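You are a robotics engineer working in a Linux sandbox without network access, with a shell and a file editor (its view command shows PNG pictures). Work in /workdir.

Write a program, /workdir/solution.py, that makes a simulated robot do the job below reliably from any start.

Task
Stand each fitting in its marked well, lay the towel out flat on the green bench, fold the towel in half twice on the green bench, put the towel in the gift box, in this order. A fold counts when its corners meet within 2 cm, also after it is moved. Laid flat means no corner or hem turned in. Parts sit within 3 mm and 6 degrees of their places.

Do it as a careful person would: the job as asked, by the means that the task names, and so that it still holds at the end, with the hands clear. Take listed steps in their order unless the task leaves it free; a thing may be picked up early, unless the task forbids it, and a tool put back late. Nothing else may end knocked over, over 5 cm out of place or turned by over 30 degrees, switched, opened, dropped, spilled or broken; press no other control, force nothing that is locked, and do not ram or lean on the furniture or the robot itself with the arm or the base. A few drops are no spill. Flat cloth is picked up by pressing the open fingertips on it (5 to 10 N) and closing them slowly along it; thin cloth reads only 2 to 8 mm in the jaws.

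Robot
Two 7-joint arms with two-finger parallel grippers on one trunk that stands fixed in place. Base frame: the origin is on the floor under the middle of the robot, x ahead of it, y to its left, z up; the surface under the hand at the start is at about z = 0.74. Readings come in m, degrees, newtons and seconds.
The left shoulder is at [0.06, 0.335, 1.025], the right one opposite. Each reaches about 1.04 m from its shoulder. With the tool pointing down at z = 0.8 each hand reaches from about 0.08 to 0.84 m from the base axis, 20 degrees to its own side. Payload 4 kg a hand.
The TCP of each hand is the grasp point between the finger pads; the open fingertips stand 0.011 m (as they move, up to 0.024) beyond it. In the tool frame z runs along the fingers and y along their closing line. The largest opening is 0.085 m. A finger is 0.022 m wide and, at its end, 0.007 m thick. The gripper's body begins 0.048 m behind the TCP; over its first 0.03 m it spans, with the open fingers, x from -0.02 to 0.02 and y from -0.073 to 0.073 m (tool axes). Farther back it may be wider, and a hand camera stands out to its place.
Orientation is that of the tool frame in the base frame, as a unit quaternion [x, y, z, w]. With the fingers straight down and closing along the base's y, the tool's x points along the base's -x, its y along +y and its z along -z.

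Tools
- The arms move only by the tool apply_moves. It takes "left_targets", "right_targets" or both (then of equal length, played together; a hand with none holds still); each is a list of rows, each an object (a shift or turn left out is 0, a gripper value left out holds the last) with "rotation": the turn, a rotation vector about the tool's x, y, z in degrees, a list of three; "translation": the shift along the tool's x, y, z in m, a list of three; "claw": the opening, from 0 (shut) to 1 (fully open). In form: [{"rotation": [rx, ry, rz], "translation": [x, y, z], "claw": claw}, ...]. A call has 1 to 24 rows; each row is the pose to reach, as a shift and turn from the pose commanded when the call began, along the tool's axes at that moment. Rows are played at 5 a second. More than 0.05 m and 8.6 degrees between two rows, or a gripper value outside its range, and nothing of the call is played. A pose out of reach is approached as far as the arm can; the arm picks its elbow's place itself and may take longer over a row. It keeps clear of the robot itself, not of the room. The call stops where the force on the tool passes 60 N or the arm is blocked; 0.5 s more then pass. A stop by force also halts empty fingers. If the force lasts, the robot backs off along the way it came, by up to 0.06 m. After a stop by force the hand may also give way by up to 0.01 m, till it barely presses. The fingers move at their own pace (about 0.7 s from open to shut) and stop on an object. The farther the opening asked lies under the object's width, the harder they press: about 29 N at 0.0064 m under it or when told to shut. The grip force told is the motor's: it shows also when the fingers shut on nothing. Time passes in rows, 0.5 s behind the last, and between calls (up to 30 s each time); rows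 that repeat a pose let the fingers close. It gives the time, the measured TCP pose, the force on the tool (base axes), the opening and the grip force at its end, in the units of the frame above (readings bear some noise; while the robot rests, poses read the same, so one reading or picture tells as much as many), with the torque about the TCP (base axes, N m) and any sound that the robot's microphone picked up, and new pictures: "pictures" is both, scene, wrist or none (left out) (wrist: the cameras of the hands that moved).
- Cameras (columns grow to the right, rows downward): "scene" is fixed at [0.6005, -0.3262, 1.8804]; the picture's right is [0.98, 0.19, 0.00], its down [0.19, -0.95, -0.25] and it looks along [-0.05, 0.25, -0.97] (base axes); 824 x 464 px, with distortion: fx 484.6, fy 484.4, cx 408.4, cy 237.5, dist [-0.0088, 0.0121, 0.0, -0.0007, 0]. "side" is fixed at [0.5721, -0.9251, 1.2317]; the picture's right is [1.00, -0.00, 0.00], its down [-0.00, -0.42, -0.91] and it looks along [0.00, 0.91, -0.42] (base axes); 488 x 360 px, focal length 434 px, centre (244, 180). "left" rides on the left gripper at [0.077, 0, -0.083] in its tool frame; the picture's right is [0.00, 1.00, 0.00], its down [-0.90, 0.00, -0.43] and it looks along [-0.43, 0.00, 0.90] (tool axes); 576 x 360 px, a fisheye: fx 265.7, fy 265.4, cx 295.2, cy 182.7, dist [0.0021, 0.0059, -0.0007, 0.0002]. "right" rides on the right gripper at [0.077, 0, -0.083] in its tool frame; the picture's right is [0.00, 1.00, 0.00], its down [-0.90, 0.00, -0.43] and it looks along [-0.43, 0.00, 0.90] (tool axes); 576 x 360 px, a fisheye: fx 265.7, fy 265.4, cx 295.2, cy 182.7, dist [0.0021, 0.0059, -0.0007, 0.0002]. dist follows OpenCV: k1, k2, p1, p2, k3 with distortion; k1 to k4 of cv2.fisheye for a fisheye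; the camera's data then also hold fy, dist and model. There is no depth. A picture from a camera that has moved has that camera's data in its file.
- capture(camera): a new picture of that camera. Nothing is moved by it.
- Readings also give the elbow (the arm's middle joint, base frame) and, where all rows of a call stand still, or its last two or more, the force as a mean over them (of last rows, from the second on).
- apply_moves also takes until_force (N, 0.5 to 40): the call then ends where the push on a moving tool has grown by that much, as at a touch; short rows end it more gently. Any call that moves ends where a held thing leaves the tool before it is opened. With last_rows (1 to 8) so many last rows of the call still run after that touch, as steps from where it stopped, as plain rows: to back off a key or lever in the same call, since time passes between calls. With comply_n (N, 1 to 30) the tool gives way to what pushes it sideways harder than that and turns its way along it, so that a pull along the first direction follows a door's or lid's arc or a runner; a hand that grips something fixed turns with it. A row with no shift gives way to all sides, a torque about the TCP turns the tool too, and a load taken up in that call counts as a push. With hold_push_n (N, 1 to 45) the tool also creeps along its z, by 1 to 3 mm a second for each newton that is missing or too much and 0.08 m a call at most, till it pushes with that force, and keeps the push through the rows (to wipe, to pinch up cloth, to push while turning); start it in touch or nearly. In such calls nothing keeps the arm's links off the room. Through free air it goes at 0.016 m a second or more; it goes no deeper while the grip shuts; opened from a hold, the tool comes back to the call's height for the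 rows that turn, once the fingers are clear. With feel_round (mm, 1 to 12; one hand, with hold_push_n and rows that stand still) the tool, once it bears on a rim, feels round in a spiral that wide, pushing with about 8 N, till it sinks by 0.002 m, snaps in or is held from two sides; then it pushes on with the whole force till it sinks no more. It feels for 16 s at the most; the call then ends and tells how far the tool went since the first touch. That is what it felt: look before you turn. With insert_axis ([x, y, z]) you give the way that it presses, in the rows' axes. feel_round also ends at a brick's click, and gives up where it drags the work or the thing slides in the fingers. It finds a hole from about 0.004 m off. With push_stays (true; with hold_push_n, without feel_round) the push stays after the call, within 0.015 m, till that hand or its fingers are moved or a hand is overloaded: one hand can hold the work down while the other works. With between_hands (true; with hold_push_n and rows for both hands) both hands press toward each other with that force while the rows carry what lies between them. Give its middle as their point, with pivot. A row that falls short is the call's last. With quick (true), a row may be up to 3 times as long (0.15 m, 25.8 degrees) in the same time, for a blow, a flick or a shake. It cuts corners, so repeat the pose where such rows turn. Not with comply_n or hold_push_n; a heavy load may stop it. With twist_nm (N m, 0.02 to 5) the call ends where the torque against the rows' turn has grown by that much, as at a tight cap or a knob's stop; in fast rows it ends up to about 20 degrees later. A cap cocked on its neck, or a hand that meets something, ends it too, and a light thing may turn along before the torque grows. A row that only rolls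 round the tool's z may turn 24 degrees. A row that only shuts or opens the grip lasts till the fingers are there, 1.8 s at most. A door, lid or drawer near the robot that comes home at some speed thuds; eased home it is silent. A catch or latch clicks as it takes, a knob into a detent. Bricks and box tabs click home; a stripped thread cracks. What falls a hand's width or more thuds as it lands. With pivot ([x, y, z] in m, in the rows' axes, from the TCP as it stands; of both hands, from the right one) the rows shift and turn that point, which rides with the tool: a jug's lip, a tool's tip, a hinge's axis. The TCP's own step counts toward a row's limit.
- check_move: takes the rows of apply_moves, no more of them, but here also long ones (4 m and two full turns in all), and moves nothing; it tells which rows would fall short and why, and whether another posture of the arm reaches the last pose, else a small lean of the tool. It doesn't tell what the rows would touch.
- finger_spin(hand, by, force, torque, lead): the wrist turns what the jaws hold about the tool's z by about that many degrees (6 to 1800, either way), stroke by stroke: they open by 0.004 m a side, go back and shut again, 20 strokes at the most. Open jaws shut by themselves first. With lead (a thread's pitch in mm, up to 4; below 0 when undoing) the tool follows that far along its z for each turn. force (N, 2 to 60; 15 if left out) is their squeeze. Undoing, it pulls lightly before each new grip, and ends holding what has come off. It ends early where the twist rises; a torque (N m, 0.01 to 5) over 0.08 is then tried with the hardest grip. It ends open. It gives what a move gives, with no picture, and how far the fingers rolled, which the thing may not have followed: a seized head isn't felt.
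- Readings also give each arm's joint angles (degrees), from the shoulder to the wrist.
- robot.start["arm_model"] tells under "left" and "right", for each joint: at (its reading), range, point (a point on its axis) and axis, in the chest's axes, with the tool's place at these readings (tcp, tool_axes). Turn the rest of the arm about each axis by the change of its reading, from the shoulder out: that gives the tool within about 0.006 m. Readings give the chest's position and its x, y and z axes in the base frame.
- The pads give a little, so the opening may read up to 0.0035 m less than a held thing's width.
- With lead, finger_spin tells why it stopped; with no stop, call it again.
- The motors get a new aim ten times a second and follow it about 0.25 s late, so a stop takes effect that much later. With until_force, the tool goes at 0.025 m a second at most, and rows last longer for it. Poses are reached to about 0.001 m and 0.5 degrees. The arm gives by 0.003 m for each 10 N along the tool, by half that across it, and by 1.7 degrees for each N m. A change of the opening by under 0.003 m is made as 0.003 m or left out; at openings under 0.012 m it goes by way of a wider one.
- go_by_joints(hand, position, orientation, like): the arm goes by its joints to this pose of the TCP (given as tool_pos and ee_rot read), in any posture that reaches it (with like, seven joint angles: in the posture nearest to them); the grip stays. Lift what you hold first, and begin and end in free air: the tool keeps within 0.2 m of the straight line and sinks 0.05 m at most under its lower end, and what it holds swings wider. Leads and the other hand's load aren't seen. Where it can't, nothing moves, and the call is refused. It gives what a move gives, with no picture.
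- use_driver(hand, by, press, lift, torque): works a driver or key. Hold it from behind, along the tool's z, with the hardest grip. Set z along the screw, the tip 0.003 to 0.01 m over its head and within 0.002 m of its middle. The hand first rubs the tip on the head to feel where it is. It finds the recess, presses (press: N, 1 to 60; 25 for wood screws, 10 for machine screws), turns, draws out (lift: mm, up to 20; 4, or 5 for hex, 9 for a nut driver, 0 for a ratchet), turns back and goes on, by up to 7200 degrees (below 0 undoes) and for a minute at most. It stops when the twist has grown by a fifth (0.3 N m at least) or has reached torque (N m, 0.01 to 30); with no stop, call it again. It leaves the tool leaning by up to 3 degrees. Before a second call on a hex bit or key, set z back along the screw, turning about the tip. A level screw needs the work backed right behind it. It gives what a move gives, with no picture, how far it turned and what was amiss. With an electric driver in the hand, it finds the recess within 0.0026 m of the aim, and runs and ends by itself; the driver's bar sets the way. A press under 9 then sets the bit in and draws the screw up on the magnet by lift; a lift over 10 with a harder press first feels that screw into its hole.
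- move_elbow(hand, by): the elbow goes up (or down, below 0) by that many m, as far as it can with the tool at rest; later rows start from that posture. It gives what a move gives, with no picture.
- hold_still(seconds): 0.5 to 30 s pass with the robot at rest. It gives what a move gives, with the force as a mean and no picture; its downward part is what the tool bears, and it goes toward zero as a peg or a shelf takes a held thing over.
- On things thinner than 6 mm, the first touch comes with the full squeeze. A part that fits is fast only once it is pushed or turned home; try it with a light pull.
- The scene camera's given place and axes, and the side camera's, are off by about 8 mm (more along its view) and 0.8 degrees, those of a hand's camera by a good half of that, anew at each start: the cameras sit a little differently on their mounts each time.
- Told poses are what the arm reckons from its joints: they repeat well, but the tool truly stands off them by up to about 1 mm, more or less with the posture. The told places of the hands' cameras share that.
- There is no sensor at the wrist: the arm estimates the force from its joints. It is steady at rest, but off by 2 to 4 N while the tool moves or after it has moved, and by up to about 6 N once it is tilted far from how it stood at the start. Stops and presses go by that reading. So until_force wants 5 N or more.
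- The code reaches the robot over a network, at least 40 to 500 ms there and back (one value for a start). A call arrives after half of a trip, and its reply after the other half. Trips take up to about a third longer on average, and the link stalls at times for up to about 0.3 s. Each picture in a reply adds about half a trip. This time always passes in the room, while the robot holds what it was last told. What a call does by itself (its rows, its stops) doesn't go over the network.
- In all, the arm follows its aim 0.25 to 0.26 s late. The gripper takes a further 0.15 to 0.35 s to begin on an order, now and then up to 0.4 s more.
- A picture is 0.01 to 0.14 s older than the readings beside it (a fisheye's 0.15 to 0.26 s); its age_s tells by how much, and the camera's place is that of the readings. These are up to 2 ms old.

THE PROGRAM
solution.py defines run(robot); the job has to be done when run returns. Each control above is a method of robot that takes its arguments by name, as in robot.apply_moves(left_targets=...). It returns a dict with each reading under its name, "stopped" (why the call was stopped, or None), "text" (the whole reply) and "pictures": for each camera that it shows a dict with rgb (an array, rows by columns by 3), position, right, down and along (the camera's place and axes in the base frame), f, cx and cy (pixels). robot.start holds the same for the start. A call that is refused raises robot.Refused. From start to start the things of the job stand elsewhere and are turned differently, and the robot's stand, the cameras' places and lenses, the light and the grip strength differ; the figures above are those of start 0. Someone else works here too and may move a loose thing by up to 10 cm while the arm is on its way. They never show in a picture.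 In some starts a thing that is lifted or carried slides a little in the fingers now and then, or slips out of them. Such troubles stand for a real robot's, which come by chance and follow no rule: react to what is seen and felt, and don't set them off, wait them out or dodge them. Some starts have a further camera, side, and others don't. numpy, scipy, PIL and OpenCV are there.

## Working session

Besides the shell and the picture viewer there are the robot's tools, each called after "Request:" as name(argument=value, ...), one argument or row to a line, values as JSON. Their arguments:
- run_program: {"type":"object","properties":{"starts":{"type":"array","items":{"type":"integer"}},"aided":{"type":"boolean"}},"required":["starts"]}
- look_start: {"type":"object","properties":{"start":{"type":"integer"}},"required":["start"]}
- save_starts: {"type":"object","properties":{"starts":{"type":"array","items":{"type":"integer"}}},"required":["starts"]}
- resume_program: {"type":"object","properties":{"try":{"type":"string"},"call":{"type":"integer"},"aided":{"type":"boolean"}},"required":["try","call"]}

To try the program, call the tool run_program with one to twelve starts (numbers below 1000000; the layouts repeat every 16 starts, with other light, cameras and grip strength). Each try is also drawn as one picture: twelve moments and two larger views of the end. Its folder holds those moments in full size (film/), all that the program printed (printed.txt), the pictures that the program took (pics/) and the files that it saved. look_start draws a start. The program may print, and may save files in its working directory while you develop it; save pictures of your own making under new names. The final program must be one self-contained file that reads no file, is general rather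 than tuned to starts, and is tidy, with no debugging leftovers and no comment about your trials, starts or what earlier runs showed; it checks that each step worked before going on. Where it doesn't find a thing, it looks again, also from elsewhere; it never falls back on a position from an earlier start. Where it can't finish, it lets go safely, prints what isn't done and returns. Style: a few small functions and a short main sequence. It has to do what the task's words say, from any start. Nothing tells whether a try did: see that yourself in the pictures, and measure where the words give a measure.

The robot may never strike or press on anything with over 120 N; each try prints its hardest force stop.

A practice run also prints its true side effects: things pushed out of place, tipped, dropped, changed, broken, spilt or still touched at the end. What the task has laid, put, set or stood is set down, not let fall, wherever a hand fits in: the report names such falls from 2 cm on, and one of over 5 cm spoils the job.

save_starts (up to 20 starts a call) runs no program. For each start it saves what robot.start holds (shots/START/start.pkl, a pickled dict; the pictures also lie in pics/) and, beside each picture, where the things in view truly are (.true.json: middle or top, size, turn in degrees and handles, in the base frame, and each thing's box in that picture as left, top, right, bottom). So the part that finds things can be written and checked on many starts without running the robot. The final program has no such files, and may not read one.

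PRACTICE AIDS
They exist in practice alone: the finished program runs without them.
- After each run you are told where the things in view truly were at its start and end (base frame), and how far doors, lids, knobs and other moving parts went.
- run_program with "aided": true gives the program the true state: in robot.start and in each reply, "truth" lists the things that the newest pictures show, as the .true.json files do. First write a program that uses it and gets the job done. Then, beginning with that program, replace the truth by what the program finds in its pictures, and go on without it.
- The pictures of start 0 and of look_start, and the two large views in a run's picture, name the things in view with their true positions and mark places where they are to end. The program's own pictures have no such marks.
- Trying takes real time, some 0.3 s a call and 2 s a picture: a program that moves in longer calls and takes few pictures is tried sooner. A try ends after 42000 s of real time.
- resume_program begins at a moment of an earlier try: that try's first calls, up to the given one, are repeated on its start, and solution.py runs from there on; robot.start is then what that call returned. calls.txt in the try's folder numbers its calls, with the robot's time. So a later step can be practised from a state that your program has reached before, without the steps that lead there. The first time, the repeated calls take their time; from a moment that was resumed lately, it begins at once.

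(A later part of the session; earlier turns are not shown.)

```bash
cd /workdir/dev; cat p2_box.py p3_fit.py
```

```text
# ---------------------------------------------------------------- bench and box

WELL_X = np.array([-0.093, -0.033, 0.027, 0.085])
WELL_Y = -0.094
WELL_RADII = np.array([0.0198, 0.0228, 0.0183, 0.0183])
WELL_KINDS = ("plug", "strainer", "hook", "hook")
FLOOR_Z, INSERT_Z, RIM_Z = BENCH_Z + 0.004, BENCH_Z + 0.014, BENCH_Z + 0.035
BOX_HALF = np.array([0.125, 0.131])
COMPARTMENT, COMPARTMENT_HALF = np.array([0.0, 0.0375]), np.array([0.121, 0.0895])
PATTERN_HALF = np.array([0.118, 0.124])
MOUNT_PLAY = np.repeat([0.005, 0.008], 3)


def on_box(box, xy):
    """Places given in the frame of a box (x, y, yaw), in the base frame."""
    return box[:2] + np.asarray(xy) @ along(np.array([box[2], box[2] + 90]))


def from_box(box, xy):
    return (xy - box[:2]) @ along(np.array([box[2], box[2] + 90])).T


def in_box(box, xy, margin=0.0):
    return (np.abs(from_box(box, xy)) < BOX_HALF + margin).all(-1)


def in_compartment(box, xy, margin=0.0):
    return (np.abs(from_box(box, xy) - COMPARTMENT) < COMPARTMENT_HALF + margin).all(-1)


def wells_of(box):
    return on_box(box, np.c_[WELL_X, np.full(4, WELL_Y)])


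def find_bench(views):
    """The low and high corner of the green top."""
    grid = Grid((0.05, -0.7), (1.15, 0.8), 0.004)
    seen = np.array([view.sees(grid.xy, BENCH_Z) for view in views])
    green = np.array([view.tints(grid.xy, BENCH_Z)[0] > -0.05 for view in views])
    top = largest(ndimage.binary_opening((green & seen).sum(0) > seen.sum(0) * 0.5, iterations=2))
    if top.sum() * grid.cell ** 2 < 0.2:
        raise Failed("the green bench isn't in sight")
    spans = []
    for other in (1, 0):
        across = seen.any(0) & (top.sum(1 - other, keepdims=True) * grid.cell > 0.2)
        spans.append(np.flatnonzero(top.sum(other) > 0.4 * across.sum(other) + 5)[[0, -1]])
    return grid.place(np.transpose(spans))


def box_pattern(cell, filled):
    """How the box looks from above: a light floor beside a dark insert with labels and wells, some filled."""
    x, y = np.moveaxis(Grid(-PATTERN_HALF, PATTERN_HALF + 0.001, cell).xy, -1, 0)
    pattern = (y > -0.059).astype(np.float32)
    for index, (well_x, radius) in enumerate(zip(WELL_X, WELL_RADII)):
        pattern[np.hypot(x - well_x, y - WELL_Y) < radius - 0.001] = 0.15 if index < filled else 0.8
        pattern[(np.abs(x - well_x - radius - 0.007) < 0.004) & (np.abs(y - WELL_Y) < 0.02)] = 0.4
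    return pattern - cv2.GaussianBlur(pattern, (0, 0), 8)


def find_box(view, near, within=0.13, filled=0):
    """The box (x, y, yaw) near a guess of it, or None."""
    own = Grid(-BOX_HALF - within, BOX_HALF + within, 0.002)
    pattern, best = box_pattern(own.cell, filled), (0.38, None)
    for yaw in near[2] + np.arange(-18, 19, 3):
        frame = np.r_[near[:2], yaw]
        places = on_box(frame, own.xy)
        light = np.log(view.colours(places, INSERT_Z)[..., 0] + 10)
        seen = view.sees(places, INSERT_Z).astype(np.float32)
        level = cv2.GaussianBlur(light * seen, (0, 0), 8) / (cv2.GaussianBlur(seen, (0, 0), 8) + 1e-3)
        detail = (light - level) * seen
        energy = cv2.matchTemplate(detail ** 2, np.ones_like(pattern), cv2.TM_CCORR)
        match = cv2.matchTemplate(detail, pattern, cv2.TM_CCORR) / np.sqrt((energy + 30) * (pattern ** 2).sum())
        if match.max() > best[0]:
            corner = own.place(np.unravel_index(match.argmax(), match.shape))
            best = match.max(), np.r_[on_box(frame, corner + PATTERN_HALF), yaw]
    print("score %.2f" % best[0])
    return best[1]


def well_rim(view, centre, index):
    """Pixels round the light floor that shows in a well."""
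    pixels = edge_ring(view, centre, WELL_RADII[index], FLOOR_Z + 0.005, lambda rgb: rgb[..., 0], 0.008, 0.005)
    return pixels[view.sees(view.ground(pixels, INSERT_Z), INSERT_Z)]


def rim_misfit(view, pixels, centre, index):
    return np.maximum(*[norm(view.ground(pixels, z) - centre) for z in (FLOOR_Z, INSERT_Z)]) - WELL_RADII[index]


def calibrate(rig, box):
    """Corrects both hand cameras by looking at the wells from several sides; gives the box."""
    sightings = []
    for hand, turns in (("left", (45, -45)), ("right", (-80, 0, 80))):
        for turn in turns:
            view = rig.look_at(hand, wells_of(box).mean(0), 0.22, turn)
            seen = find_box(view, box, 0.03)
            if seen is not None:
                sightings.append((view, [well_rim(view, c, i) for i, c in enumerate(wells_of(seen))]))
        if hand == "left":
            rig.park(hand)

    if len(sightings) < 5:
        return None

    def errors(fixes, box, sways):
        views = [view.corrected(fixes[HANDS.index(view.hand)]) for view, _ in sightings]
        return np.concatenate([rim_misfit(view, rims[index], centre + sway, index)
                               for view, (_, rims), sway in zip(views, sightings, sways)
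                               for index, centre in enumerate(wells_of(box))])

    def parts(guess):
        return guess[:12].reshape(2, 6), guess[12:15], guess[15:].reshape(5, 2)

    def misfit(guess):
        fixes, _, sways = parts(guess)
        return np.r_[0.5 * np.tanh(errors(*parts(guess)) / 0.0006), (fixes / MOUNT_PLAY).ravel(), sways.ravel() / 0.0007]

    fixes, box, sways = parts(least_squares(misfit, np.r_[np.zeros(12), box, np.zeros(10)], x_scale="jac").x)
    if np.percentile(np.abs(errors(fixes, box, sways)), 75) > 0.001:
        return None
    rig.camera_fix = dict(zip(HANDS, fixes))
    return box


class Site:
    """The bench, the box, and the places where the towel is worked."""

    def __init__(self, bench, box):
        self.bench, self.box = bench, box

    @property
    def middle(self):
        return np.array([max(self.bench[0, 0] + 0.18, 0.49), min(self.box[1] + 0.37, self.bench[1, 1] - 0.26)])

    @property
    def hanging(self):
        return np.array([min(self.bench[1, 0] - 0.18, 0.66), self.middle[1] - 0.24])


def survey(rig):
    """Finds the bench and the box and calibrates the cameras."""
    rig.move({"left": pose_at((0.5, 0.22), 1.05, 0, 25), "right": pose_at((0.5, -0.18), 1.05, 0, 25)}, OPEN)
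    views = [rig.look(hand) for hand in HANDS]
    bench = find_bench(views)
    for arm in rig.arms.values():
        arm.walls = bench[1]
    for share in ((0.25, 0.25), (0.3, 0.45), (0.6, 0.3), (0.25, 0.25)):
        spot = bench[0] + share * (bench[1] - bench[0])
        views.append(rig.look_at("right", spot, 0.4))
        box = find_box(views[-1], np.r_[spot, 0], 0.2)
        if box is not None:
            rig.park("right")
            box = calibrate(rig, box)
        if box is not None:
            return Site(find_bench([view.corrected(rig.camera_fix[view.hand]) for view in views]), box)
    raise Failed("the gift box isn't found")


def follow_box(rig, site, filled):
    """Looks whether the box has been moved, and notes its new place."""
    rig.park("left")
    for turn in (0, -50, 50):
        box = find_box(rig.look_at("right", site.box[:2], 0.36, turn), site.box, filled=filled)
        if box is not None:
            print('BOX', box, site.box)
            if norm(box[:2] - site.box[:2]) > 0.005 or abs(box[2] - site.box[2]) > 4:
                site.box = box
            return
    raise Failed("the gift box isn't found again")


# ---------------------------------------------------------------- fittings

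Shape = collections.namedtuple("Shape", "foot_radius foot_height grip_height dip profile")
SHAPES = {
    "plug": Shape(0.019, 0.012, 0.028, 28, ((0, 19), (12, 19), (13, 5), (27, 5), (28, 8), (34, 8))),
    "strainer": Shape(0.022, 0.010, 0.029, 34, ((0, 22), (10, 22), (11, 5), (29, 5), (30, 7), (36, 7))),
    "hook": Shape(0.0175, 0.005, 0.032, 12, ((0, 17.5), (2, 17.5), (13, 7), (28, 7), (29, 11), (38, 11)))}
PAD = (0, 0, 0.017)
CARRY = 0.046
LOOKOUTS = (("right", (0.72, 0.25)), ("right", (0.45, 0.1)), ("left", (0.6, 0.6)), ("right", (0.8, 0.1)), ("left", (0.3, 0.6)))


def find_fittings(view, site, kind):
    """The rough places of loose things on the bench that may be a fitting of some kind, the likeliest first."""
    grid, z = Grid(site.bench[0] + 0.012, site.bench[1] - 0.012, 0.0015), BENCH_Z + 0.012
    greenness, warmth, light = view.tints(grid.xy, z)
    unseen = ndimage.binary_dilation(~view.sees(grid.xy, z), iterations=2)
    blocked = in_box(site.box, grid.xy, 0.003) | ndimage.binary_dilation(warmth > 0.6, iterations=4)
    blocked |= in_box(site.box, view.position[:2] + (grid.xy - view.position[:2])
                      * (view.position[2] - RIM_Z) / (view.position[2] - z), 0.003)
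    teal = (greenness > 0.12) & (warmth < -0.2)
    odd = ndimage.binary_closing(((greenness < -0.06) | teal | (light < -1.0)) & ~blocked, iterations=2)
    found = []
    for thinnest, smallest in ((4, 0.0004), (2, 0.00012)):
        labels, count = ndimage.label(ndimage.binary_opening(ndimage.binary_fill_holes(odd), iterations=thinnest))
        for blob in (labels == label for label in range(1, count + 1)):
            place = grid.xy[blob].mean(0)
            known = any(norm(place - other) < 0.03 for *_, other in found)
            if smallest < blob.sum() * grid.cell ** 2 < 0.004 and not unseen[blob].any() and not known:
                darkest, dark, brightest = np.percentile(light[blob], [10, 30, 95])
                if teal[blob].mean() > 0.08:
                    found.append((0, True, (place + grid.xy[blob & teal].mean(0)) / 2))
                elif darkest < -0.15 and brightest > darkest + 0.2 and np.median(greenness[blob]) < -0.05:
                    found.append((dark - thinnest, False, place))
    return [place for _, hook, place in sorted(found, key=lambda entry: entry[0]) if hook == (kind == "hook")]


def centre_of(view, kind, guess):
    """The exact middle of a fitting's round foot in a picture from above, or None."""
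    z, radius = BENCH_Z + SHAPES[kind].foot_height, SHAPES[kind].foot_radius

    def unlike_bench(rgb):
        shade = np.log(rgb + 8) - np.log(rgb[:, -8:].mean(1, keepdims=True) + 8)
        return np.tanh(2 * np.abs(shade.mean(-1)) + 6 * norm(shade - shade.mean(-1, keepdims=True)))

    for span in (0.009, 0.005, 0.003):
        edge = view.ground(edge_ring(view, guess, radius, z, unlike_bench, span, span + 0.002), z)
        if len(edge) < 20:
            return None
        fit = least_squares(lambda c: norm(edge - c[:2]) - c[2], np.r_[guess, radius], loss="cauchy", f_scale=0.0005)
        guess = fit.x[:2]
    return guess if abs(fit.x[2] - radius) < 0.0015 and np.median(np.abs(fit.fun)) < 0.0007 else None


def edges_of(view, kind, head, way, z):
    """The edges that a fitting shows, in mm round its head; if it is tipped, that points toward a bearing."""
    heights, radii = np.transpose(SHAPES[kind].profile) / 1000
    level, steep = along(-90 if way is None else SHAPES[kind].dip)
    axis, side = np.r_[level * along(way or 0), -steep], np.r_[along((way or 0) + 90), 0]
    steps = np.linspace(0, heights[-1], 60)[:, None, None]
    points = (steps - heights[-1] + 0.004) * axis \
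        + np.interp(steps, heights, radii) * (along(np.arange(0, 360, 15)) @ [side, np.cross(axis, side)])
    pixels = view.pixels(head + points[..., :2], BENCH_Z + points[..., 2] - points[..., 2].min())
    rings = (view.ground(pixels, z) - head) * 1000 + 50
    whole, upper_end = np.zeros((2, 101, 101), np.uint8)
    for picture, parts in ((whole, rings), (upper_end, rings[-1:] if way is None else rings[:1])):
        for part in parts:
            cv2.fillConvexPoly(picture, np.int32(part[:, ::-1] * 16), 1, shift=4)
    return np.maximum(*(ndimage.gaussian_gradient_magnitude(np.float32(picture), 1) for picture in (whole, 0.6 * upper_end)))


def head_of(view, kind, guess):
    """The place of a fitting's head, and its bearing from the foot if it is tipped."""
    grid, z, fits = Grid(guess - 0.08, guess + 0.08, 0.001), BENCH_Z + 0.013, []
    slopes = [ndimage.gaussian_gradient_magnitude(tint, 0.6) for tint in view.tints(grid.xy, z)]
    edges = np.tanh(np.average(slopes, 0, (8, 1, 1)) / 0.012).astype(np.float32)
    for name, way in itertools.product(("plug", "strainer") if kind == "plug" else (kind,), (None, *range(0, 360, 6))):
        near = guess if way is None else guess + 0.012 * along(way)
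        match = cv2.matchTemplate(edges, edges_of(view, name, near, way, z), cv2.TM_CCOEFF_NORMED)
        fits.append((match.max(), name, grid.place(np.unravel_index(match.argmax(), match.shape)) + 0.05, way))
    score, name, head, way = max(fits, key=lambda fit: fit[0])
    print('HEAD', kind, name, score, head, way)
    if score < 0.33 or name != kind:
        raise Mishap(f"that isn't the {kind}")
    return head, way


def holding(kind, xy, foot_z, heading, tilt):
    """The pose in which the pads hold a fitting by its head."""
    return pose_at(xy, foot_z + SHAPES[kind].grip_height, heading, tilt, point=PAD)


def grip_head(rig, hand, pose):
    """Comes down round a fitting's head and closes on it; tells whether it is held."""
    rig.move({hand: shifted(pose, z=0.03)}, 0.042, rest=1)
    if rig.move({hand: pose}, step=0.005, until_force=8):
        return False
    rig.move({hand: pose})
    rig.stay([hand], [0.03, 0.02, 0.0], rows=3)
    return 0.007 < rig.width(hand) < 0.026


def draw_into_reach(rig, hand, place):
    """Draws a tipped fitting over the bench toward the middle of the arm's reach, turning it a little."""
    arm = rig.arms[hand]
    azimuth = arm.azimuth(place)
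    shift = 0.06 * np.sign(0.55 - norm(place - arm.points[1, :2])) * along(azimuth)
    above, down, drawn = arm.first_fit(
        [pose_at(place + share * shift, BENCH_Z + up, azimuth + 30 * share, tilt, point=PAD)
         for share, up in ((0, 0.11), (0, 0.012), (1, 0.016))] for tilt in (10, 20, 0, 30, 40))[1]
    rig.travel(hand, above, [down, drawn], 0.075)
    rig.move({hand: shifted(down, z=0.035)}, 0.075)
    if not rig.move({hand: down}, step=0.005, until_force=8):
        rig.stay([hand], [0.055, 0.035, 0.015], rows=4)
        rig.move({hand: drawn}, step=0.005, until_force=10)
    rig.stay([hand], 0.075)
    rig.lift([hand], 0.07)


def set_upright(rig, hand, kind, head, way):
    """Takes a tipped fitting by its head and tilts the hand till the foot is down."""
    arm = rig.arms[hand]
    azimuth = arm.azimuth(head)
    slack, (above, down, *swing, standing) = arm.first_fit(
        [*(pose_at(head, BENCH_Z + up, azimuth + heading, tilt, point=PAD)
           for up, heading in ((0.1, turn), (0.007 - 0.00018 * tilt, turn), (0.04, turn), (0.045, end))),
         *(holding(kind, head, BENCH_Z + up, azimuth + end, min(tilt + 80, 65)) for up in (0.018, 0.002))]
        for tilt in (-25, -12, 0) for turn in wrap(way - azimuth + np.array([0, 12, -12]))
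        for end in np.sign(turn) * np.array([40, 0]))
    if slack < 0.005:
        draw_into_reach(rig, hand, head - 0.01 * along(way))
        return
    rig.travel(hand, above, [down, *swing, standing], OPEN)
    if grip_head(rig, hand, down) and not rig.move({hand: swing}, step=0.015):
        rig.move({hand: standing}, step=0.003, until_force=6)
    rig.stay([hand], [0.03, 0.045], rows=2)
    lifted = shifted(rig.pose(hand), z=0.08)
    rig.move({hand: [lifted, np.r_[lifted[:4], 10, 0]]}, step=0.025)


def round_box(box, place, well):
    """The stations of a way to a well that keeps a carried fitting over the bench, beside the box."""
    (x, y), (far, side) = from_box(box, place), BOX_HALF + 0.05
    corners = [(far, side)] * int(y > BOX_HALF[1] and x < far) + [(far, -side)] * int(y > -BOX_HALF[1])
    return on_box(box, corners + [(from_box(box, well)[0] - 0.02, -side)])


def plan_carry(rig, site, kind, place, well):
    """A hand and its poses: looking at the fitting, gripping, carrying, before the well, over it, in it."""
    def ways(arm):
        for swing in (0, -30, 30, -60, 60, -90, 90, -120, 120, -150, 150):
            for tilt in (25, 35, 15, 45):
                first, second = arm.azimuth(place), arm.azimuth(well) + swing
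                stations = [place, *round_box(site.box, place, well), well - 0.05 * along(second), well]
                headings = [*np.linspace(first, second, len(stations) - 2), second, second]
                yield [pose_at(place, BENCH_Z + 0.18, first, tilt, point=CAMERA),
                       holding(kind, place, BENCH_Z, first, tilt),
                       *(holding(kind, xy, BENCH_Z + CARRY, heading, tilt) for xy, heading in zip(stations, headings)),
                       holding(kind, well, FLOOR_Z, second, tilt)]

    plans = []
    for hand in ("right", "left"):
        rig.park(OTHER[hand])
        plans.append((*rig.arms[hand].first_fit(ways(rig.arms[hand])), hand))
        if plans[-1][0] >= 0.012:
            break
    slack, poses, hand = max(plans, key=lambda plan: plan[0])
    if slack < 0:
        raise Mishap(f"the {kind} is out of reach")
    return hand, poses


def pick_fitting(rig, site, kind, place, well):
    """Follows a fitting if it was moved, rights it if it tipped, and lifts it; gives the hand and its poses."""
    for _ in range(8):
        hand, poses = plan_carry(rig, site, kind, place, well)
        rig.park(OTHER[hand])
        rig.travel(hand, poses[0], poses[1:], OPEN)
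        view = rig.look(hand)
        near = [xy for xy in find_fittings(view, site, kind) if norm(xy - place) < 0.15]
        if not near:
            break
        place = min(near, key=lambda xy: norm(xy - place))
        if norm(place - view.position[:2]) > 0.02:
            continue
        centre = centre_of(view, kind, place)
        head, way = head_of(view, kind, place) if centre is None else (centre, None)
        if way is not None:
            set_upright(rig, hand, kind, head, way)
            continue
        poses[1:3] = [holding(kind, head, BENCH_Z + up, *poses[1][3:5]) for up in (0, CARRY)]
        if grip_head(rig, hand, poses[1]) and not rig.move({hand: poses[2]}, step=0.015):
            return hand, poses[1:]
        let_go(rig, hand)
    raise Mishap(f"the {kind} wasn't picked up")


def let_go(rig, hand):
    rig.stay([hand], min(max(rig.width(hand) + 0.009, 0.02), OPEN))
    rig.lift([hand], 0.06)


def well_centre(view, box, index):
    """The middle of a well in a picture from above, or None."""
    centre = wells_of(box)[index]
    for _ in range(2):
        rim = well_rim(view, centre, index)
        if len(rim) < 20:
            return None
        fit = least_squares(lambda c: rim_misfit(view, rim, c, index), centre, loss="cauchy", f_scale=0.0004)
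        centre = fit.x
    return centre if np.median(np.abs(fit.fun)) < 0.0006 else None


def seat_fitting(rig, hand, seated):
    """Lowers a held fitting into its well; tells whether it went all the way down."""
    rig.move({hand: shifted(seated, z=0.013)}, step=0.015)
    rig.move({hand: shifted(seated, z=0.012)})
    rig.move({hand: shifted(seated, z=-0.002)}, step=0.002, until_force=6)
    return rig.pose(hand)[2] < seated[2] + 0.004 and rig.width(hand) > 0.007


def stand_fitting(rig, site, index, place):
    """Takes the fitting at a place to a well, or back to where it stood if it won't go in."""
    kind, well = WELL_KINDS[index], wells_of(site.box)[index]
    hand, (gripped, *route, over, seated) = pick_fitting(rig, site, kind, place, well)
    if not rig.move({hand: route}, step=0.03):
        centre = well_centre(rig.look(hand), site.box, index)
        print("well", None if centre is None else (centre - well) * 1000)
        if centre is not None and not rig.move({hand: shifted(over, centre - well)}, step=0.02):
            if seat_fitting(rig, hand, shifted(seated, centre - well)):
                let_go(rig, hand)
                return
    if rig.width(hand) > 0.007:
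        rig.lift([hand], over[2] - rig.pose(hand)[2])
        if not rig.move({hand: [*route[::-1], shifted(gripped, z=0.012)]}, step=0.025):
            rig.move({hand: shifted(gripped, z=-0.002)}, step=0.002, until_force=6)
    let_go(rig, hand)
    follow_box(rig, site, index)
    raise Mishap(f"the {kind} didn't get into its well")


def stand_fittings(rig, site):
    for index, kind in enumerate(WELL_KINDS):
        tried = 0
        for hand, share in LOOKOUTS * 4:
            try:
                rig.park(OTHER[hand])
                places = find_fittings(rig.look_at(hand, site.bench[0] + share * np.ptp(site.bench, axis=0), 0.36), site, kind)
                print('KNOWN', kind, places)
                if places:
                    stand_fitting(rig, site, index, places[tried % len(places)])
                    break
            except Mishap as mishap:
                print("MISHAP", mishap)
                tried += 1
        else:
            raise Failed(f"the {kind} isn't in its well")
```

```bash
cd /workdir/dev; cat p4_see.py p5_hold.py
```

```text
# ---------------------------------------------------------------- seeing the towel

CLOTH_Z = BENCH_Z + 0.004
Corner = collections.namedtuple("Corner", "point edges angle clean")


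class Outline:
    """The towel's outline, seen from above in one or more pictures."""

    def __init__(self, views, bench):
        self.grid = Grid(bench[0] - 0.02, bench[1], 0.0015)
        self.views = views
        cloth, bare, seen = np.zeros((3, *self.grid.xy.shape[:2]), bool)
        for view in views:
            greenness, warmth, light = view.tints(self.grid.xy, CLOTH_Z)
            sees = view.sees(self.grid.xy, CLOTH_Z)
            seen |= sees
            cloth |= sees & (warmth > 0.7)
            bare |= sees & (warmth < 0.3) & (greenness > -0.08) & (light > -0.9)
        self.mask = ndimage.binary_fill_holes(largest(ndimage.binary_opening(cloth & ~bare, iterations=2)))
        self.area = self.mask.sum() * self.grid.cell ** 2
        self.line = self.trace() if self.area > 0.002 else np.zeros((0, 2))
        self.hidden = self.at(ndimage.binary_dilation(~seen, iterations=5), self.line)
        self.middle = self.grid.xy[self.mask].sum(0) / max(self.mask.sum(), 1)

    def trace(self):
        """Points round the outline, 2 mm apart and anticlockwise."""
        ring = max(cv2.findContours(self.mask.astype(np.uint8), cv2.RETR_EXTERNAL, cv2.CHAIN_APPROX_NONE)[0], key=len)
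        ring = ndimage.gaussian_filter1d(self.grid.place(ring[:, 0, ::-1]), 1.5, axis=0, mode="wrap")
        way = np.r_[0, np.cumsum(norm(np.diff(ring, axis=0)))]
        return np.stack([np.interp(np.arange(0, way[-1], 0.002), way, side) for side in ring.T], -1)

    def at(self, raster, xy):
        return ndimage.map_coordinates(raster, np.moveaxis(xy - self.grid.low, -1, 0) / self.grid.cell, order=0)

    def corners(self):
        """The outline's tips; a clean one is square and has straight edges."""
        ahead, behind = (np.roll(self.line, shift, 0) - self.line for shift in (-14, 14))
        angles = np.degrees(np.arctan2(cross(ahead, behind), (ahead * behind).sum(1))) % 360
        found = []
        for index in np.flatnonzero((angles < 135) & (angles == ndimage.minimum_filter1d(angles, 25, mode="wrap"))):
            sides = [self.line[(index + way * np.arange(4, 26)) % len(self.line)] for way in (1, -1)]
            edges = np.array([unit(side[11:].mean(0) - side[:11].mean(0)) for side in sides])
            angle = wrap(bearing(edges[1]) - bearing(edges[0]))
            wavy = max(np.std(cross(side, edge)) for side, edge in zip(sides, edges))
            point, clean = self.line[index], abs(angle - 90) < 17 and wavy < 0.0015
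            if clean:
                middles = [side.mean(0) for side in sides]
                point = middles[0] + edges[0] * cross(middles[1] - middles[0], edges[1]) / cross(*edges)
                clean = norm(point - self.line[index]) < 0.008
            if not self.hidden[index]:
                found.append(Corner(point if clean else self.line[index], edges, angle, clean))
        return found

    def hem(self, start, end):
        """The share of the way between two places along which the outline's border or a hem on the cloth shows."""
        way = unit(end - start)
        places = start + np.arange(0.05, norm(end - start) - 0.05, 0.002)[:, None, None] * way \
            + np.arange(-0.036, 0.036, 0.001)[:, None] * along(bearing(way) + 90)
        cloth = self.at(self.mask, places)
        shows = ndimage.morphological_gradient(np.float32(cloth), (1, 5))
        for view in self.views:
            light = np.log(view.colours(places, CLOTH_Z + 0.003)[..., :2].sum(-1) + 16)
            detail = np.abs(ndimage.gaussian_filter(light, (2, 1.2), order=(0, 2))) * view.sees(places, CLOTH_Z)
            shows = np.maximum(shows, np.clip(detail / (3 * np.median(detail[cloth]) + 0.003) - 0.5, 0, 1) * cloth)
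        offsets = np.abs(np.linspace(-1, 1, shows.shape[1]))
        best = -100.0 * (offsets > 0.6)
        for row in shows:
            best = row + np.maximum(best, ndimage.maximum_filter1d(best, 3) - 0.2)
        return best[offsets < 0.6].max() / len(shows)

    def rectangle(self):
        """The middle, the unit axes (short side, long side) and the size of the rectangle that fits best."""
        turn = cv2.minAreaRect((self.line * 1000).astype(np.float32))[2]
        axes = along(np.array([turn, turn + 90]))
        axes = axes[np.argsort(np.ptp(self.line @ axes.T, axis=0))]
        own = self.line @ axes.T
        share = np.abs(own - (own.min(0) + own.max(0)) / 2) / np.ptp(own, axis=0)
        sides = np.array([[np.median(own[(share.argmax(1) == k) & (sign * (own[:, k] - own[:, k].mean()) > 0), k])
                           for k in (0, 1)] for sign in (-1, 1)])
        return sides.mean(0) @ axes, axes, sides[1] - sides[0]

    def end(self, side):
        """The middle of the rectangle's left or right short side, and the way out of it."""
        centre, (across, length), _ = self.rectangle()
        outward = length * np.sign(length[1]) * side
        aside, out = (self.line - centre) @ across, (self.line - centre) @ outward
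        reach = np.median(out[(out > 0) & (np.abs(aside) < 0.03)])
        flanks = [np.median(aside[(np.abs(out - reach + 0.03) < 0.018) & (sign * aside > 0)]) for sign in (1, -1)]
        return centre + np.mean(flanks) * across + reach * outward, outward


def hanging_tips(view, under):
    """Rays (origin, point) to the low tips of the towel that hangs over a place."""
    grid = Grid((-0.2, BENCH_Z + 0.05), (0.2, 1.3), 0.0015)
    xy, z = under + grid.xy[..., :1] * along(bearing(under - view.position[:2]) + 90), grid.xy[..., 1]
    cloth = largest(ndimage.binary_opening(view.sees(xy, z) & (view.tints(xy, z)[1] > 0.42)))
    if cloth.any(0).sum() < 25:
        return []
    hem = np.where(cloth.any(1), cloth.argmax(1), len(z[0]))
    lows, count = ndimage.label((hem <= ndimage.minimum_filter1d(hem, 31) + 1) & (hem < hem.min() + 40))
    columns = [int(np.flatnonzero(lows == label).mean()) for label in range(1, count + 1)]
    return [(view.position, np.r_[xy[column, 0], z[0, hem[column]]]) for column in columns]


def meeting(rays):
    """The place nearest to some rays (origin, point), and by how much it misses them."""
    across = [np.eye(3) - np.outer(unit(point - origin), unit(point - origin)) for origin, point in rays]
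    place = np.linalg.solve(sum(across), sum(plane @ origin for plane, (origin, _) in zip(across, rays)))
    return place, max(norm(plane @ (place - origin)) for plane, (origin, _) in zip(across, rays))


# ---------------------------------------------------------------- handling the towel

TOWEL = np.array([0.27, 0.4])
HANG_Z = 1.39
SKIM = np.array([(1.45, 1.1), (1.0, 0.94), (0.6, 0.74), (0.28, 0.42), (0.08, 0.14), (0, 0)])
HIGH = np.array([(1.0, 2.2), (1.0, 1.0), (0, 0)])
OVER_RIM = np.array([(1.35, 1.27), (0.81, 0.84), (0.16, 0.24), (0, 0)])


def holds(rig, hands):
    return all(0.0012 < rig.width(hand) < 0.04 for hand in hands)


def reaching(arm, xy, z, heading, tilt=0.0):
    """A pose for the fingertips at a place, the fingers leaning outward as much as the arm needs."""
    outward, scored = along(arm.azimuth(xy) - heading), []
    for lean in (0, 10, -10, 20, -20, 30, 40, 50, 60, 70):
        pose = pose_at(xy, z, heading, tilt + lean * outward[0], lean * outward[1])
        scored.append((min(arm.slack(arm.posture(pose), NOTHING), 0.06) - abs(lean) * 5e-4, pose))
    return max(scored, key=lambda entry: entry[0])[1]


def scan(rig, hand, site, centre, distance=0.42):
    """The towel's outline, from two pictures round a place and more of what these don't show."""
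    outline = Outline([rig.look_at(hand, centre + (shift, 0), distance) for shift in (0.0, -0.3 * distance)], site.bench)
    for turn in (0, 30):
        if outline.hidden.any():
            spot = np.minimum(outline.line[outline.hidden][0], site.bench[1] - 0.12)
            outline = Outline([*outline.views, rig.look_at(hand, spot, 0.35, turn)], site.bench)
    return outline


def pinch_pose(arm, xy, closing, heading=None, onward=np.zeros(6)):
    """A pose with both fingertips on the bench that closes along a direction and leaves room for a move onward."""
    wanted = arm.azimuth(xy) if heading is None else heading
    nearest = wanted + wrap(bearing(closing) + 90 - wanted, 180)
    headings = [nearest, nearest - np.sign(nearest - wanted) * 180][:1 + (heading is None)]
    poses = (pose_at(xy, BENCH_Z, turn, tilt) for turn in headings for tilt in (0, 10, -10, 20, -20, 30, -30))
    slack, way = arm.first_fit(([shifted(pose, z=0.11), pose, pose + onward] for pose in poses), 0.03)
    if slack < 0:
        raise Mishap("the towel is out of reach")
    return way[1]


def pinch(rig, grasps, opening, force=7, step=0.0):
    """Presses the open fingertips down and closes them along the cloth; a grasp is a hand's pose and its drift meanwhile.

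    At the edge of a stack the hand leans, so that the finger behind slides a step lower, on the bench.
    """
    def stance(hand, tip, share=0.0, up=0.0):
        pose, drift = grasps[hand]
        lean = np.sign(drift @ along(pose[3] + 90)) * step / max(opening * (1 - share) + 0.007, 0.042)
        return pose_at(tip[:2] + share * drift, tip[2] + up, *pose[3:5], np.degrees(lean))

    for hand, (pose, _) in grasps.items():
        aim = pose[:3] + axes_of(pose)[:, 2] * FINGERTIP
        rig.travel(hand, stance(hand, aim, up=0.11), [stance(hand, aim)], opening)
        rig.move({hand: stance(hand, aim, up=0.035)}, opening, step=0.025, rest=1)
        rig.move({hand: stance(hand, aim, up=-0.012)}, step=0.005, until_force=6)
    shares = np.r_[0, 0, np.linspace(0, 1, 9)]
    rig.move({hand: [stance(hand, rig.tip(hand), share) for share in shares] for hand in grasps},
             opening * (1 - np.r_[shares[1:], 1]), hold_push_n=force)
    if max(rig.width(hand) for hand in grasps) > 0.03:
        rig.stay(grasps, 0.0, hold_push_n=force)
    rig.move({hand: pose_at(rig.tip(hand), rig.tip(hand)[2] + 0.008, *pose[3:5]) for hand, (pose, _) in grasps.items()})
    if not holds(rig, grasps):
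        raise Mishap("the pinch took no cloth")


def carry(rig, ways, step=0.04, rest=0):
    rig.make_room(ways)
    if rig.move(ways, step=step, rest=rest, ease=True) or not holds(rig, ways):
        raise Mishap("the towel left a hand")


def release(rig, hands, opening=0.04):
    rig.stay(hands, opening)
    rig.lift(hands, 0.09)


def unpinch(rig, hand, opening, drift, force=6):
    """Sets a pleat down and spreads it out again with the fingertips."""
    rig.move({hand: shifted(rig.pose(hand), z=-0.03)}, step=0.004, until_force=5)
    touch = rig.pose(hand)
    shares = np.linspace(0, 1, 9)[1:]
    rig.move({hand: [shifted(touch, share * np.array(drift)) for share in np.r_[0, shares]]},
             np.r_[0.006 + (opening - 0.006) * shares, opening], hold_push_n=force)
    rig.lift([hand], 0.06)


def hang(rig, site, hand):
    """Lifts the towel with one hand till it hangs free."""
    arm, tip = rig.arms[hand], rig.tip(hand)
    start = np.r_[np.minimum(tip[:2], arm.walls - 0.19), max(tip[2], 1.05), rig.pose(hand)[3]]
    end = np.r_[site.hanging, HANG_Z, arm.azimuth(site.hanging)]
    stations = np.linspace(start, end, 4) if tip[2] < 1.05 else [end]
    carry(rig, {hand: [reaching(arm, station[:2], *station[2:]) for station in stations]})


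def facing(arm, place, back=0.0, aside=0.0, tilt=75):
    """A pose with the fingers nearly level, for taking cloth that hangs at a place."""
    heading = arm.azimuth(place) + (45 if arm.side < 0 else -33)
    xy = place[:2] - back * along(heading) - aside * arm.side * along(heading + 90)
    return pose_at(xy, place[2], heading, tilt, point=(0, 0, 0.008))


def find_lowest(rig, hand, guess):
    """The lowest tip of the hanging towel from two sides, or None."""
    rays, under = [], rig.tip(OTHER[hand])[:2]
    for aside, up in ((-0.045, 0.0), (0.045, 0.03)):
        rig.move({hand: facing(rig.arms[hand], guess + (0, 0, up), 0.12, aside)})
        rays.append(hanging_tips(rig.look(hand), guess[:2]))
    met = [meeting(pair) for pair in itertools.product(*rays)]
    print('LOWEST', [(p.round(3).tolist(), round(m * 1000)) for p, m in met])
    met = [(place[2] + 5 * miss, place) for place, miss in met if miss < 0.008 and norm(place[:2] - under) < 0.16]
    return min(met, key=lambda entry: entry[0])[1] if met else None


def take_lowest(rig, hand):
    """Takes the lowest tip of the towel that hangs from the other hand; gives the span between the hands."""
    arm, upper = rig.arms[hand], OTHER[hand]
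    guess = np.r_[rig.tip(upper)[:2], 1.0]
    rig.travel(hand, facing(arm, guess, 0.12, -0.045), grip=OPEN)
    for attempt in range(6):
        tip = find_lowest(rig, hand, guess)
        if tip is None or tip[2] > 1.08:
            if rig.tip(upper)[2] > 1.2:
                carry(rig, {upper: shifted(rig.pose(upper), z=-0.08)})
            continue
        settled, guess = norm(tip - guess) < 0.02 or attempt > 3, np.r_[tip[:2], max(tip[2], 0.88)]
        if settled:
            rig.move({hand: [facing(arm, guess + (0, 0, 0.022), back) for back in (0.07, 0)]}, step=0.02, rest=1)
            snap(rig)
            rig.stay([hand], 0.0)
            if holds(rig, [hand]):
                return norm(rig.tip(upper) - rig.tip(hand))
            rig.move({hand: facing(arm, guess, 0.12)}, OPEN)
    raise Mishap("the hanging corner wasn't caught")


def half_level(rig, lower, span):
    """Where the fingertips go to turn the cloth between an upper and a lower hand half way to level."""
    middle, slope = (rig.tip("left") + rig.tip("right")) / 2, 35 if lower == "right" else -35
    return {hand: middle + arm.side * span / 2 * np.r_[0, along(slope)] for hand, arm in rig.arms.items()}


def hand_over(rig, site, lower, span):
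    """Brings both hands to one height, and lets the towel hang from the one that was the lower."""
    upper, places = OTHER[lower], half_level(rig, lower, 0.9 * span)
    level = {hand: np.r_[site.hanging + (0, arm.side * min(0.4 * span, 0.1)), 1.27] for hand, arm in rig.arms.items()}
    carry(rig, {hand: [facing(arm, place[hand], tilt=65) for place in (places, level)] for hand, arm in rig.arms.items()})
    snap(rig)
    rig.stay([upper], OPEN)
    retreat = {upper: [facing(rig.arms[upper], level[upper] - (0, 0, down), 0.1) for down in (0.03, 0.15)]}
    rig.make_room(retreat)
    rig.move(retreat)
    hang(rig, site, lower)


def lay(rig, ends, way, drop, headings, tilt=0.0, low=0.012, path=SKIM):
    """Lifts the towel till it hangs by a drop, and draws it out one way as the hands come down to their ends."""
    top = BENCH_Z + max(drop + 0.05, drop * path[0, 1])

    def poses(hand):
        arm, here, heading = rig.arms[hand], rig.tip(hand), rig.pose(hand)[3]
        start = ends[hand] - drop * path[0, 0] * way
        shift = start - here[:2]
        middle = here[:2] + shift / 2
        if len(ends) > 1:
            apart = here[:2] - rig.tip(OTHER[hand])[:2] + ends[hand] - ends[OTHER[hand]]
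            middle += unit(apart) * (norm(ends["left"] - ends["right"]) / 2 - norm(apart) / 4)
        there = [(np.minimum(here[:2], arm.walls - 0.14), top, heading)] if min(rig.tip(held)[2] for held in ends) < 0.85 else []
        there += [(middle, (max(here[2], top) + top) / 2, (heading + headings[hand]) / 2), (start, top, headings[hand])]
        down = [(ends[hand] - drop * short * way, BENCH_Z + max(drop * up, low), headings[hand]) for short, up in path]
        return [[reaching(arm, *station, tilt) for station in leg] for leg in (there, down)]

    ways = {hand: poses(hand) for hand in ends}
    carry(rig, {hand: ways[hand][0] for hand in ends}, rest=2)
    snap(rig)
    carry(rig, {hand: ways[hand][1] for hand in ends}, step=0.03)
    snap(rig)


def lay_between(rig, end, way, drop, span=None, headings=None, line=90, **options):
    """Lays the towel toward a bearing with both hands, the line from right to left turned to another."""
    apart = (rig.tip("left") - rig.tip("right"))[:2]
    half = (span or norm(apart)) / 2 * along(line)
    headings = {**{hand: rig.pose(hand)[3] + wrap(line - bearing(apart)) for hand in HANDS}, **(headings or {})}
    lay(rig, {"left": end + half, "right": end - half}, along(way), drop, headings, **options)
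```

```bash
cd /workdir/dev; cat p6_towel.py; cat /tmp/g1.py; cat fl.sh
```

```text
# ---------------------------------------------------------------- laying flat, folding, boxing

def survey_towel(rig, site):
    """The towel's outline, with both hands out of the way."""
    rig.park("right")
    outline = scan(rig, "left", site, site.middle)
    show(rig, outline)
    return outline


def has_size(outline, size, under, over):
    """Whether an outline is a full rectangle of about some size."""
    if outline.area < 0.9 * size.prod():
        return False
    found = outline.rectangle()[2]
    return (found > size - under).all() and (found < size + over).all() and abs(outline.area / found.prod() - 1) < 0.05


def is_flat(outline):
    return has_size(outline, TOWEL, (0.012, 0.022), 0.012) and sum(corner.clean for corner in outline.corners()) == 4


def pinch_tip(rig, hand, outline, tip):
    """Takes a narrow tip of the towel by closing across it."""
    inward = unit(outline.grid.xy[outline.mask & (norm(outline.grid.xy - tip) < 0.06)].mean(0) - tip)
    pose = pinch_pose(rig.arms[hand], tip + 0.028 * inward, along(bearing(inward) + 90))
    print('TIP', tip, inward, pose)
    pinch(rig, {hand: (pose, 0.005 * inward)}, 0.07)


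def pinch_corner(rig, hand, corner, toward):
    """Takes a corner by a pleat across the edge that leads toward a place."""
    held, other = sorted(corner.edges, key=lambda edge: edge @ (corner.point - toward))
    pose = pinch_pose(rig.arms[hand], corner.point + 0.025 * held + 0.016 * other, held, 0)
    print('CORNER', hand, corner.point, held, other, pose)
    pinch(rig, {hand: (pose, 0.015 * held)}, 0.034)


def open_edge(outline, laid):
    """The corners, by hand, of a long edge with no cloth over it, rather not the one laid last; or None."""
    found, shortest = [], 0.27 if outline.area > 0.72 * TOWEL.prod() else 0.33
    for corner, partner in itertools.permutations(outline.corners(), 2):
        line = partner.point - corner.point
        if corner.clean and shortest < norm(line) < 0.425 and abs(line[1]) > 0.24 and (corner.edges @ unit(line)).max() > 0.87:
            shown = outline.hem(corner.point, partner.point)
            again = bool(laid) and abs(corner.point[0] + line[0] / 2 - laid[-1]) < 0.1
            print('EDGE?', corner.point, partner.point, round(partner.angle), partner.clean, 'hem %.2f' % shown, again)
            if shown > 0.55:
                merit = min(shown, 0.9) + 0.15 * partner.clean + min(norm(line), 0.38) - 0.22 * again
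                found.append((merit, line[1] > 0, (corner, partner)))
    if not found:
        return None
    _, leftward, pair = max(found, key=lambda entry: entry[0])
    return dict(zip(HANDS, pair[::-1] if leftward else pair))


def spread_by_edge(rig, site, outline, corners):
    """Lifts the towel by the corners of a long edge and draws it out; gives where along x that edge ends."""
    square = [hand for hand, corner in corners.items() if corner.clean or corner.angle > 70]
    for hand, corner in corners.items():
        if hand in square:
            pinch_corner(rig, hand, corner, corners[OTHER[hand]].point)
        else:
            pinch_tip(rig, hand, outline, corner.point)
    left, right = (corner.point for corner in corners.values())
    away = cross(left - right, outline.middle - right) > 0
    span = norm(rig.tip("left") - rig.tip("right"))
    if len(square) == 2:
        span = min(span + 0.025, TOWEL[1] - 0.082)
    print('EDGE', away, norm(rig.tip("left") - rig.tip("right")), span)
    end = site.middle + (0.15 if away else -0.135, 0)
    lay_between(rig, end, 0 if away else 180, 0.25, span)
    for hand, arm in rig.arms.items():
        if hand in square:
            unpinch(rig, hand, 0.04, (0, 0.02 * arm.side))
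        else:
            release(rig, [hand])
    return end[0]


def spread_heap(rig, site, outline, attempt, again):
    """Hangs the towel from hand to hand till two opposite corners are held, and lays it down by them."""
    tips = sorted(outline.corners(), key=lambda c: c.angle / 3000 - norm(c.point - outline.middle) - 0.1 * c.clean)
    tips = [corner.point for corner in tips[:2]] + [outline.line[norm(outline.line - outline.middle).argmax()]]
    pinch_tip(rig, "left", outline, tips[attempt % len(tips)])
    hang(rig, site, "left")
    span = 0
    for turn, lower in enumerate(("right", "left") * 2):
        before, span = span, take_lowest(rig, lower) - 0.005
        print('SPAN', span)
        if span > 0.405 and (turn or not again) or span > 0.34 and before > 0.27 or turn == 3:
            break
        hand_over(rig, site, lower, span)
    places = half_level(rig, lower, span)
    carry(rig, {hand: reaching(arm, places[hand][:2], places[hand][2], arm.azimuth(places[hand]))
                for hand, arm in rig.arms.items()})
    lay_between(rig, site.middle + (0.13, -0.01), 0, 0.23, min(span, 0.385), {"left": -90, "right": 90}, low=0.025)
    release(rig, HANDS)


def fetch_towel(rig, site):
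    """Brings the towel back to the free part of the bench from wherever it lies."""
    rig.park("left")
    for spot in (site.box[:2], site.hanging, site.box[:2] + (0.25, 0)):
        outline = scan(rig, "right", site, spot)
        free = in_compartment(site.box, outline.grid.xy, -0.045) | ~in_box(site.box, outline.grid.xy, 0.045)
        depth = ndimage.distance_transform_edt(outline.mask) * outline.grid.cell * free
        if depth.max() > 0.01:
            place = outline.grid.place(np.unravel_index(depth.argmax(), depth.shape))
            pinch(rig, {"right": (pinch_pose(rig.arms["right"], place, along(90)), np.zeros(2))}, 0.07, 10)
            lay(rig, {"right": site.middle - (0.06, 0.05)}, along(180), 0.2, {"right": 45}, low=0.03, path=HIGH)
            release(rig, ["right"], 0.06)
            return
    raise Mishap("the towel isn't in sight")


def recover(rig, site):
    """Sets down what the hands still hold, and opens them."""
    for hand in HANDS:
        if not holds(rig, [hand]):
            rig.stay([hand], OPEN)
            rig.lift([hand], max(0.9 - rig.tip(hand)[2], 0.0))
            rig.park(hand)
    held = [hand for hand in HANDS if holds(rig, [hand])]
    if held and max(rig.tip(hand)[2] for hand in held) > 0.8:
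        span = norm(rig.tip("left") - rig.tip("right")) if len(held) > 1 else 0.0
        for z in (1.2, BENCH_Z + 0.04):
            rig.move({hand: reaching(rig.arms[hand], site.middle + (0, rig.arms[hand].side * span / 2), z,
                                     rig.arms[hand].azimuth(site.middle)) for hand in held})
    if held:
        release(rig, held)


def lay_flat(rig, site):
    """Spreads the towel till it lies flat; gives its outline."""
    laid, fresh = [], False
    for attempt in range(24):
        try:
            outline = survey_towel(rig, site)
            if is_flat(outline):
                return outline
            if rig.reply['clock'] > CUT: break
            if outline.area < 0.01 or in_box(site.box, outline.line, -0.01).any():
                fetch_towel(rig, site)
                continue
            promising = outline.area > (0.38 if fresh else 0.72) * TOWEL.prod() and len(laid) < 6
            corners, again, fresh = promising and open_edge(outline, laid), fresh, False
            if corners:
                laid.append(np.inf)
                laid[-1] = spread_by_edge(rig, site, outline, corners)
            else:
                laid = []
                spread_heap(rig, site, outline, attempt // 2, again)
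                fresh = True
        except Mishap as e:
            print('MISHAP', e); snap(rig)
            recover(rig, site)
    raise Failed("the towel isn't flat")


def scoop(rig, edges, outward, plies, heading=0, onward=np.zeros(6)):
    """Takes all plies at a place on an edge with each hand: the inner finger stays, the outer one sweeps the edge in."""
    opening = {1: OP1, 2: 0.06, 4: 0.08}[plies]
    poses = {hand: pinch_pose(rig.arms[hand], edge - (opening / 2 - 0.008) * outward, outward, heading, onward)
             for hand, edge in edges.items()}
    pinch(rig, {hand: (pose, -0.45 * opening * outward) for hand, pose in poses.items()},
          opening, 7 if plies == 1 else 11, 0.0034 * plies)


def fold_over(rig, edges, goals, outward, plies, heading, lean=0):
    """Carries an edge over in an arc, sets it on the opposite one and sweeps it flat; a lean gives more reach."""
    reach = max(norm(goals[hand] - edge) for hand, edge in edges.items()) + 0.03
    scoop(rig, edges, outward, plies, heading, np.r_[-reach * outward, 0.07, 0, 0, lean])
    snap(rig)
    arcs = {}
    for hand, edge in edges.items():
        tip, pose = rig.tip(hand), rig.pose(hand)
        way = goals[hand] - edge + (2 * (edge - tip[:2]) @ outward + 0.009) * outward
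        arcs[hand] = [pose_at(tip[:2] + share * way, tip[2] + up * norm(way), *pose[3:5], share * lean)
                      for share, up in ((0.05, 0.1), (0.5, 0.41), (0.85, 0.21), (1, 0.053))]
    carry(rig, arcs, 0.02)
    snap(rig)
    rig.stay(edges, 0.04)
    snap(rig)
    rig.move({hand: [shifted(rig.pose(hand), -0.06 * outward, up) for up in (0.003, 0.07)] for hand in edges}, step=0.012)


def fold_lengthwise(rig, site, outline):
    """Carries the near long edge over to the far one, a little to the right: the second fold draws it back."""
    corners = np.array(sorted((corner.point for corner in outline.corners() if corner.clean), key=lambda xy: xy[0]))
    near, far = (pair[np.argsort(-pair[:, 1])] for pair in (corners[:2], corners[2:]))
    leftward = unit((near + far)[0] - (near + far)[1])
    span = norm(near[0] - near[1]) - 0.1
    spans = span, min(norm(far[0] - far[1]) - 0.1, span + 0.008)
    edges, goals = ({hand: pair.mean(0) + (arm.side * length / 2 - shift) * unit(pair[0] - pair[1]) for hand, arm in rig.arms.items()}
                    for pair, length, shift in zip((near, far), spans, (0, SHIFT)))
    print('FOLD1', near, far, edges, goals)
    fold_over(rig, edges, goals, along(bearing(leftward) + 90), 1, -90, 15)


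def fold_across(rig, site, outline):
    """Carries the left end of the doubled towel over to the right end."""
    (left, outward), (right, _) = outline.end(1), outline.end(-1)
    fold_over(rig, {"left": left}, {"left": right}, outward, 2, 0)


def square_up(rig, box):
    """Nudges the towel from behind its fold till the layers of its open end lie against the box's wall."""
    behind, pushed, eased = (pose_at(on_box(box, COMPARTMENT + (x, -0.004)), FLOOR_Z + 0.004, box[2])
                             for x in (0.103, 0.067, 0.077))
    rig.travel("right", shifted(behind, z=0.1), [behind, pushed], 0.06)
    rig.move({"right": shifted(behind, z=0.045)}, 0.06, rest=1)
    snap(rig); print('LAID')
    rig.move({"right": behind}, step=0.005, until_force=12)
    rig.move({"right": [pushed, pushed, eased]}, step=0.003)
    rig.lift(["right"], 0.09)


def box_towel(rig, site, outline):
    """Lifts the folded towel by its open end and lays it into the compartment."""
    follow_box(rig, site, len(WELL_KINDS))
    end, outward = outline.end(-1)
    scoop(rig, {"right": end}, outward, 4)
    snap(rig)
    way = along(site.box[2] + 180)
    end = on_box(site.box, COMPARTMENT - (0.039, 0))
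    lay(rig, {"right": end}, way, 0.15, {"right": site.box[2] - 90}, low=0.022, path=OVER_RIM)
    rig.move({"right": [shifted(rig.pose("right"), 0.025 * share * way) for share in (0.3, 0.6, 1, 1)]}, [0.035, 0.05, 0.065])
    rig.lift(["right"], 0.09)
    square_up(rig, site.box)


def folds_of(outline):
    """How often the towel is neatly folded, by its outline; None if it isn't."""
    if is_flat(outline):
        return 0
    for folds, size in enumerate((TOWEL / (2, 1), TOWEL / 2), 1):
        if has_size(outline, size, (0.01, 0.02), SLOP):
            return folds
    return None


def is_boxed(rig, site):
    follow_box(rig, site, len(WELL_KINDS))
    outline = scan(rig, "right", site, site.box[:2], 0.33)
    show(rig, outline)
    return folds_of(outline) == 2 and in_compartment(site.box, outline.line, 0.012).all()


def fold_and_box(rig, site, outline):
    """Folds the flat towel twice and puts it in the box; tells whether all of that worked."""
    folds = 0
    for _ in range(8):
        try:
            (fold_lengthwise, fold_across, box_towel)[folds](rig, site, outline)
            if folds == 2:
                return is_boxed(rig, site)
        except Mishap as e:
            print('MISHAP', e); snap(rig)
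            recover(rig, site)
        outline = survey_towel(rig, site); snap(rig)
        if folds_of(outline) not in (folds, folds + 1):
            return False
        folds = folds_of(outline)
        save_state(rig, 'fold%d' % folds, bench=site.bench, box=site.box)
    return False
import sys,re,numpy as np
def T(l): return np.array([float(x) for x in re.findall(r'-?\d*\.\d+|-?\d+\.',l.split(']]')[0])]).reshape(4,3)
for d in sys.argv[1:]:
    last=None; st={}
    for l in open(d+'/log.txt'):
        if l.startswith('      T'): last=T(l)
        if l.startswith('STATE'): st[l.split()[1]]=last
        if l.startswith('LAID'): st['laid']=last
        if l.startswith('MARK'): st[l.split()[1]]=last
        if l.startswith('RESULT'): st['end']=last
    if 'fold1' not in st: continue
    f=st['flat']; near=np.argsort(f[:,0])[:2]; far=np.argsort(f[:,0])[2:]
    two,three=near[np.argsort(f[near,1])]; b,t=far[np.argsort(f[far,1])]
    print(d, 'flat len near %.0f far %.0f wid r %.0f l %.0f'%tuple(1e3*np.linalg.norm(f[i,:2]-f[j,:2]) for i,j in ((two,three),(b,t),(two,b),(three,t))), 'skew %.0f %.0f'%((f[two,1]-f[b,1])*1e3,(f[three,1]-f[t,1])*1e3))
    g=st['fold1']
    print('    f1 over r %3.0f l %3.0f  out r %3.0f l %3.0f'%((g[two,0]-g[b,0])*1e3,(g[three,0]-g[t,0])*1e3,-(g[two,1]-g[b,1])*1e3,(g[three,1]-g[t,1])*1e3),' z',((g[[b,two,three,t],2]-.74)*1e3).round(), 'moved',((g-f)[[b,t],:2]*1e3).round().tolist())
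    for k in st:
        if k in ('fit','flat','fold1'): continue
        c=st[k][[b,two,three,t]]*1e3; lat,ln=(c[:,0],-c[:,1]) if k=='fold2' else (-c[:,1],-c[:,0])
        D=np.linalg.norm(c[:,None,:2]-c[:,:2],axis=-1).max()
        print('    %-6s lat %s  len %s  z %s max %2.0f'%(k,' '.join('%3.0f'%v for v in lat[1:]-lat[0]),' '.join('%3.0f'%v for v in ln[1:]-ln[0]),' '.join('%2.0f'%v for v in c[:,2]-c[:,2].min()),D))
#!/bin/bash
for d in "$@"; do echo -n "== ${d##*start}: "; cat $d/log.txt | awk '/^[0-9]+ [0-9]+s/{if ($2 !~ /^0s/) {t=$2; sub(/\(.*/,"",t)}} /OUTLINE area/{printf "%s A%.2f ", t, $3} /^SPAN/{printf "S%.2f ", $2} /^EDGE /{printf "E%s(%.2f) ", substr($2,1,1), $3} /^TIP/{printf "tip "} /^CORNER/{printf "c "} /MISHAP/{printf "[%s] ", substr($0,8,28)} /^STATE/{printf "<%s %s> ", $2, $3} /^RESULT|^FAILED/{printf "%s ", $0} END{print t}'; done
```

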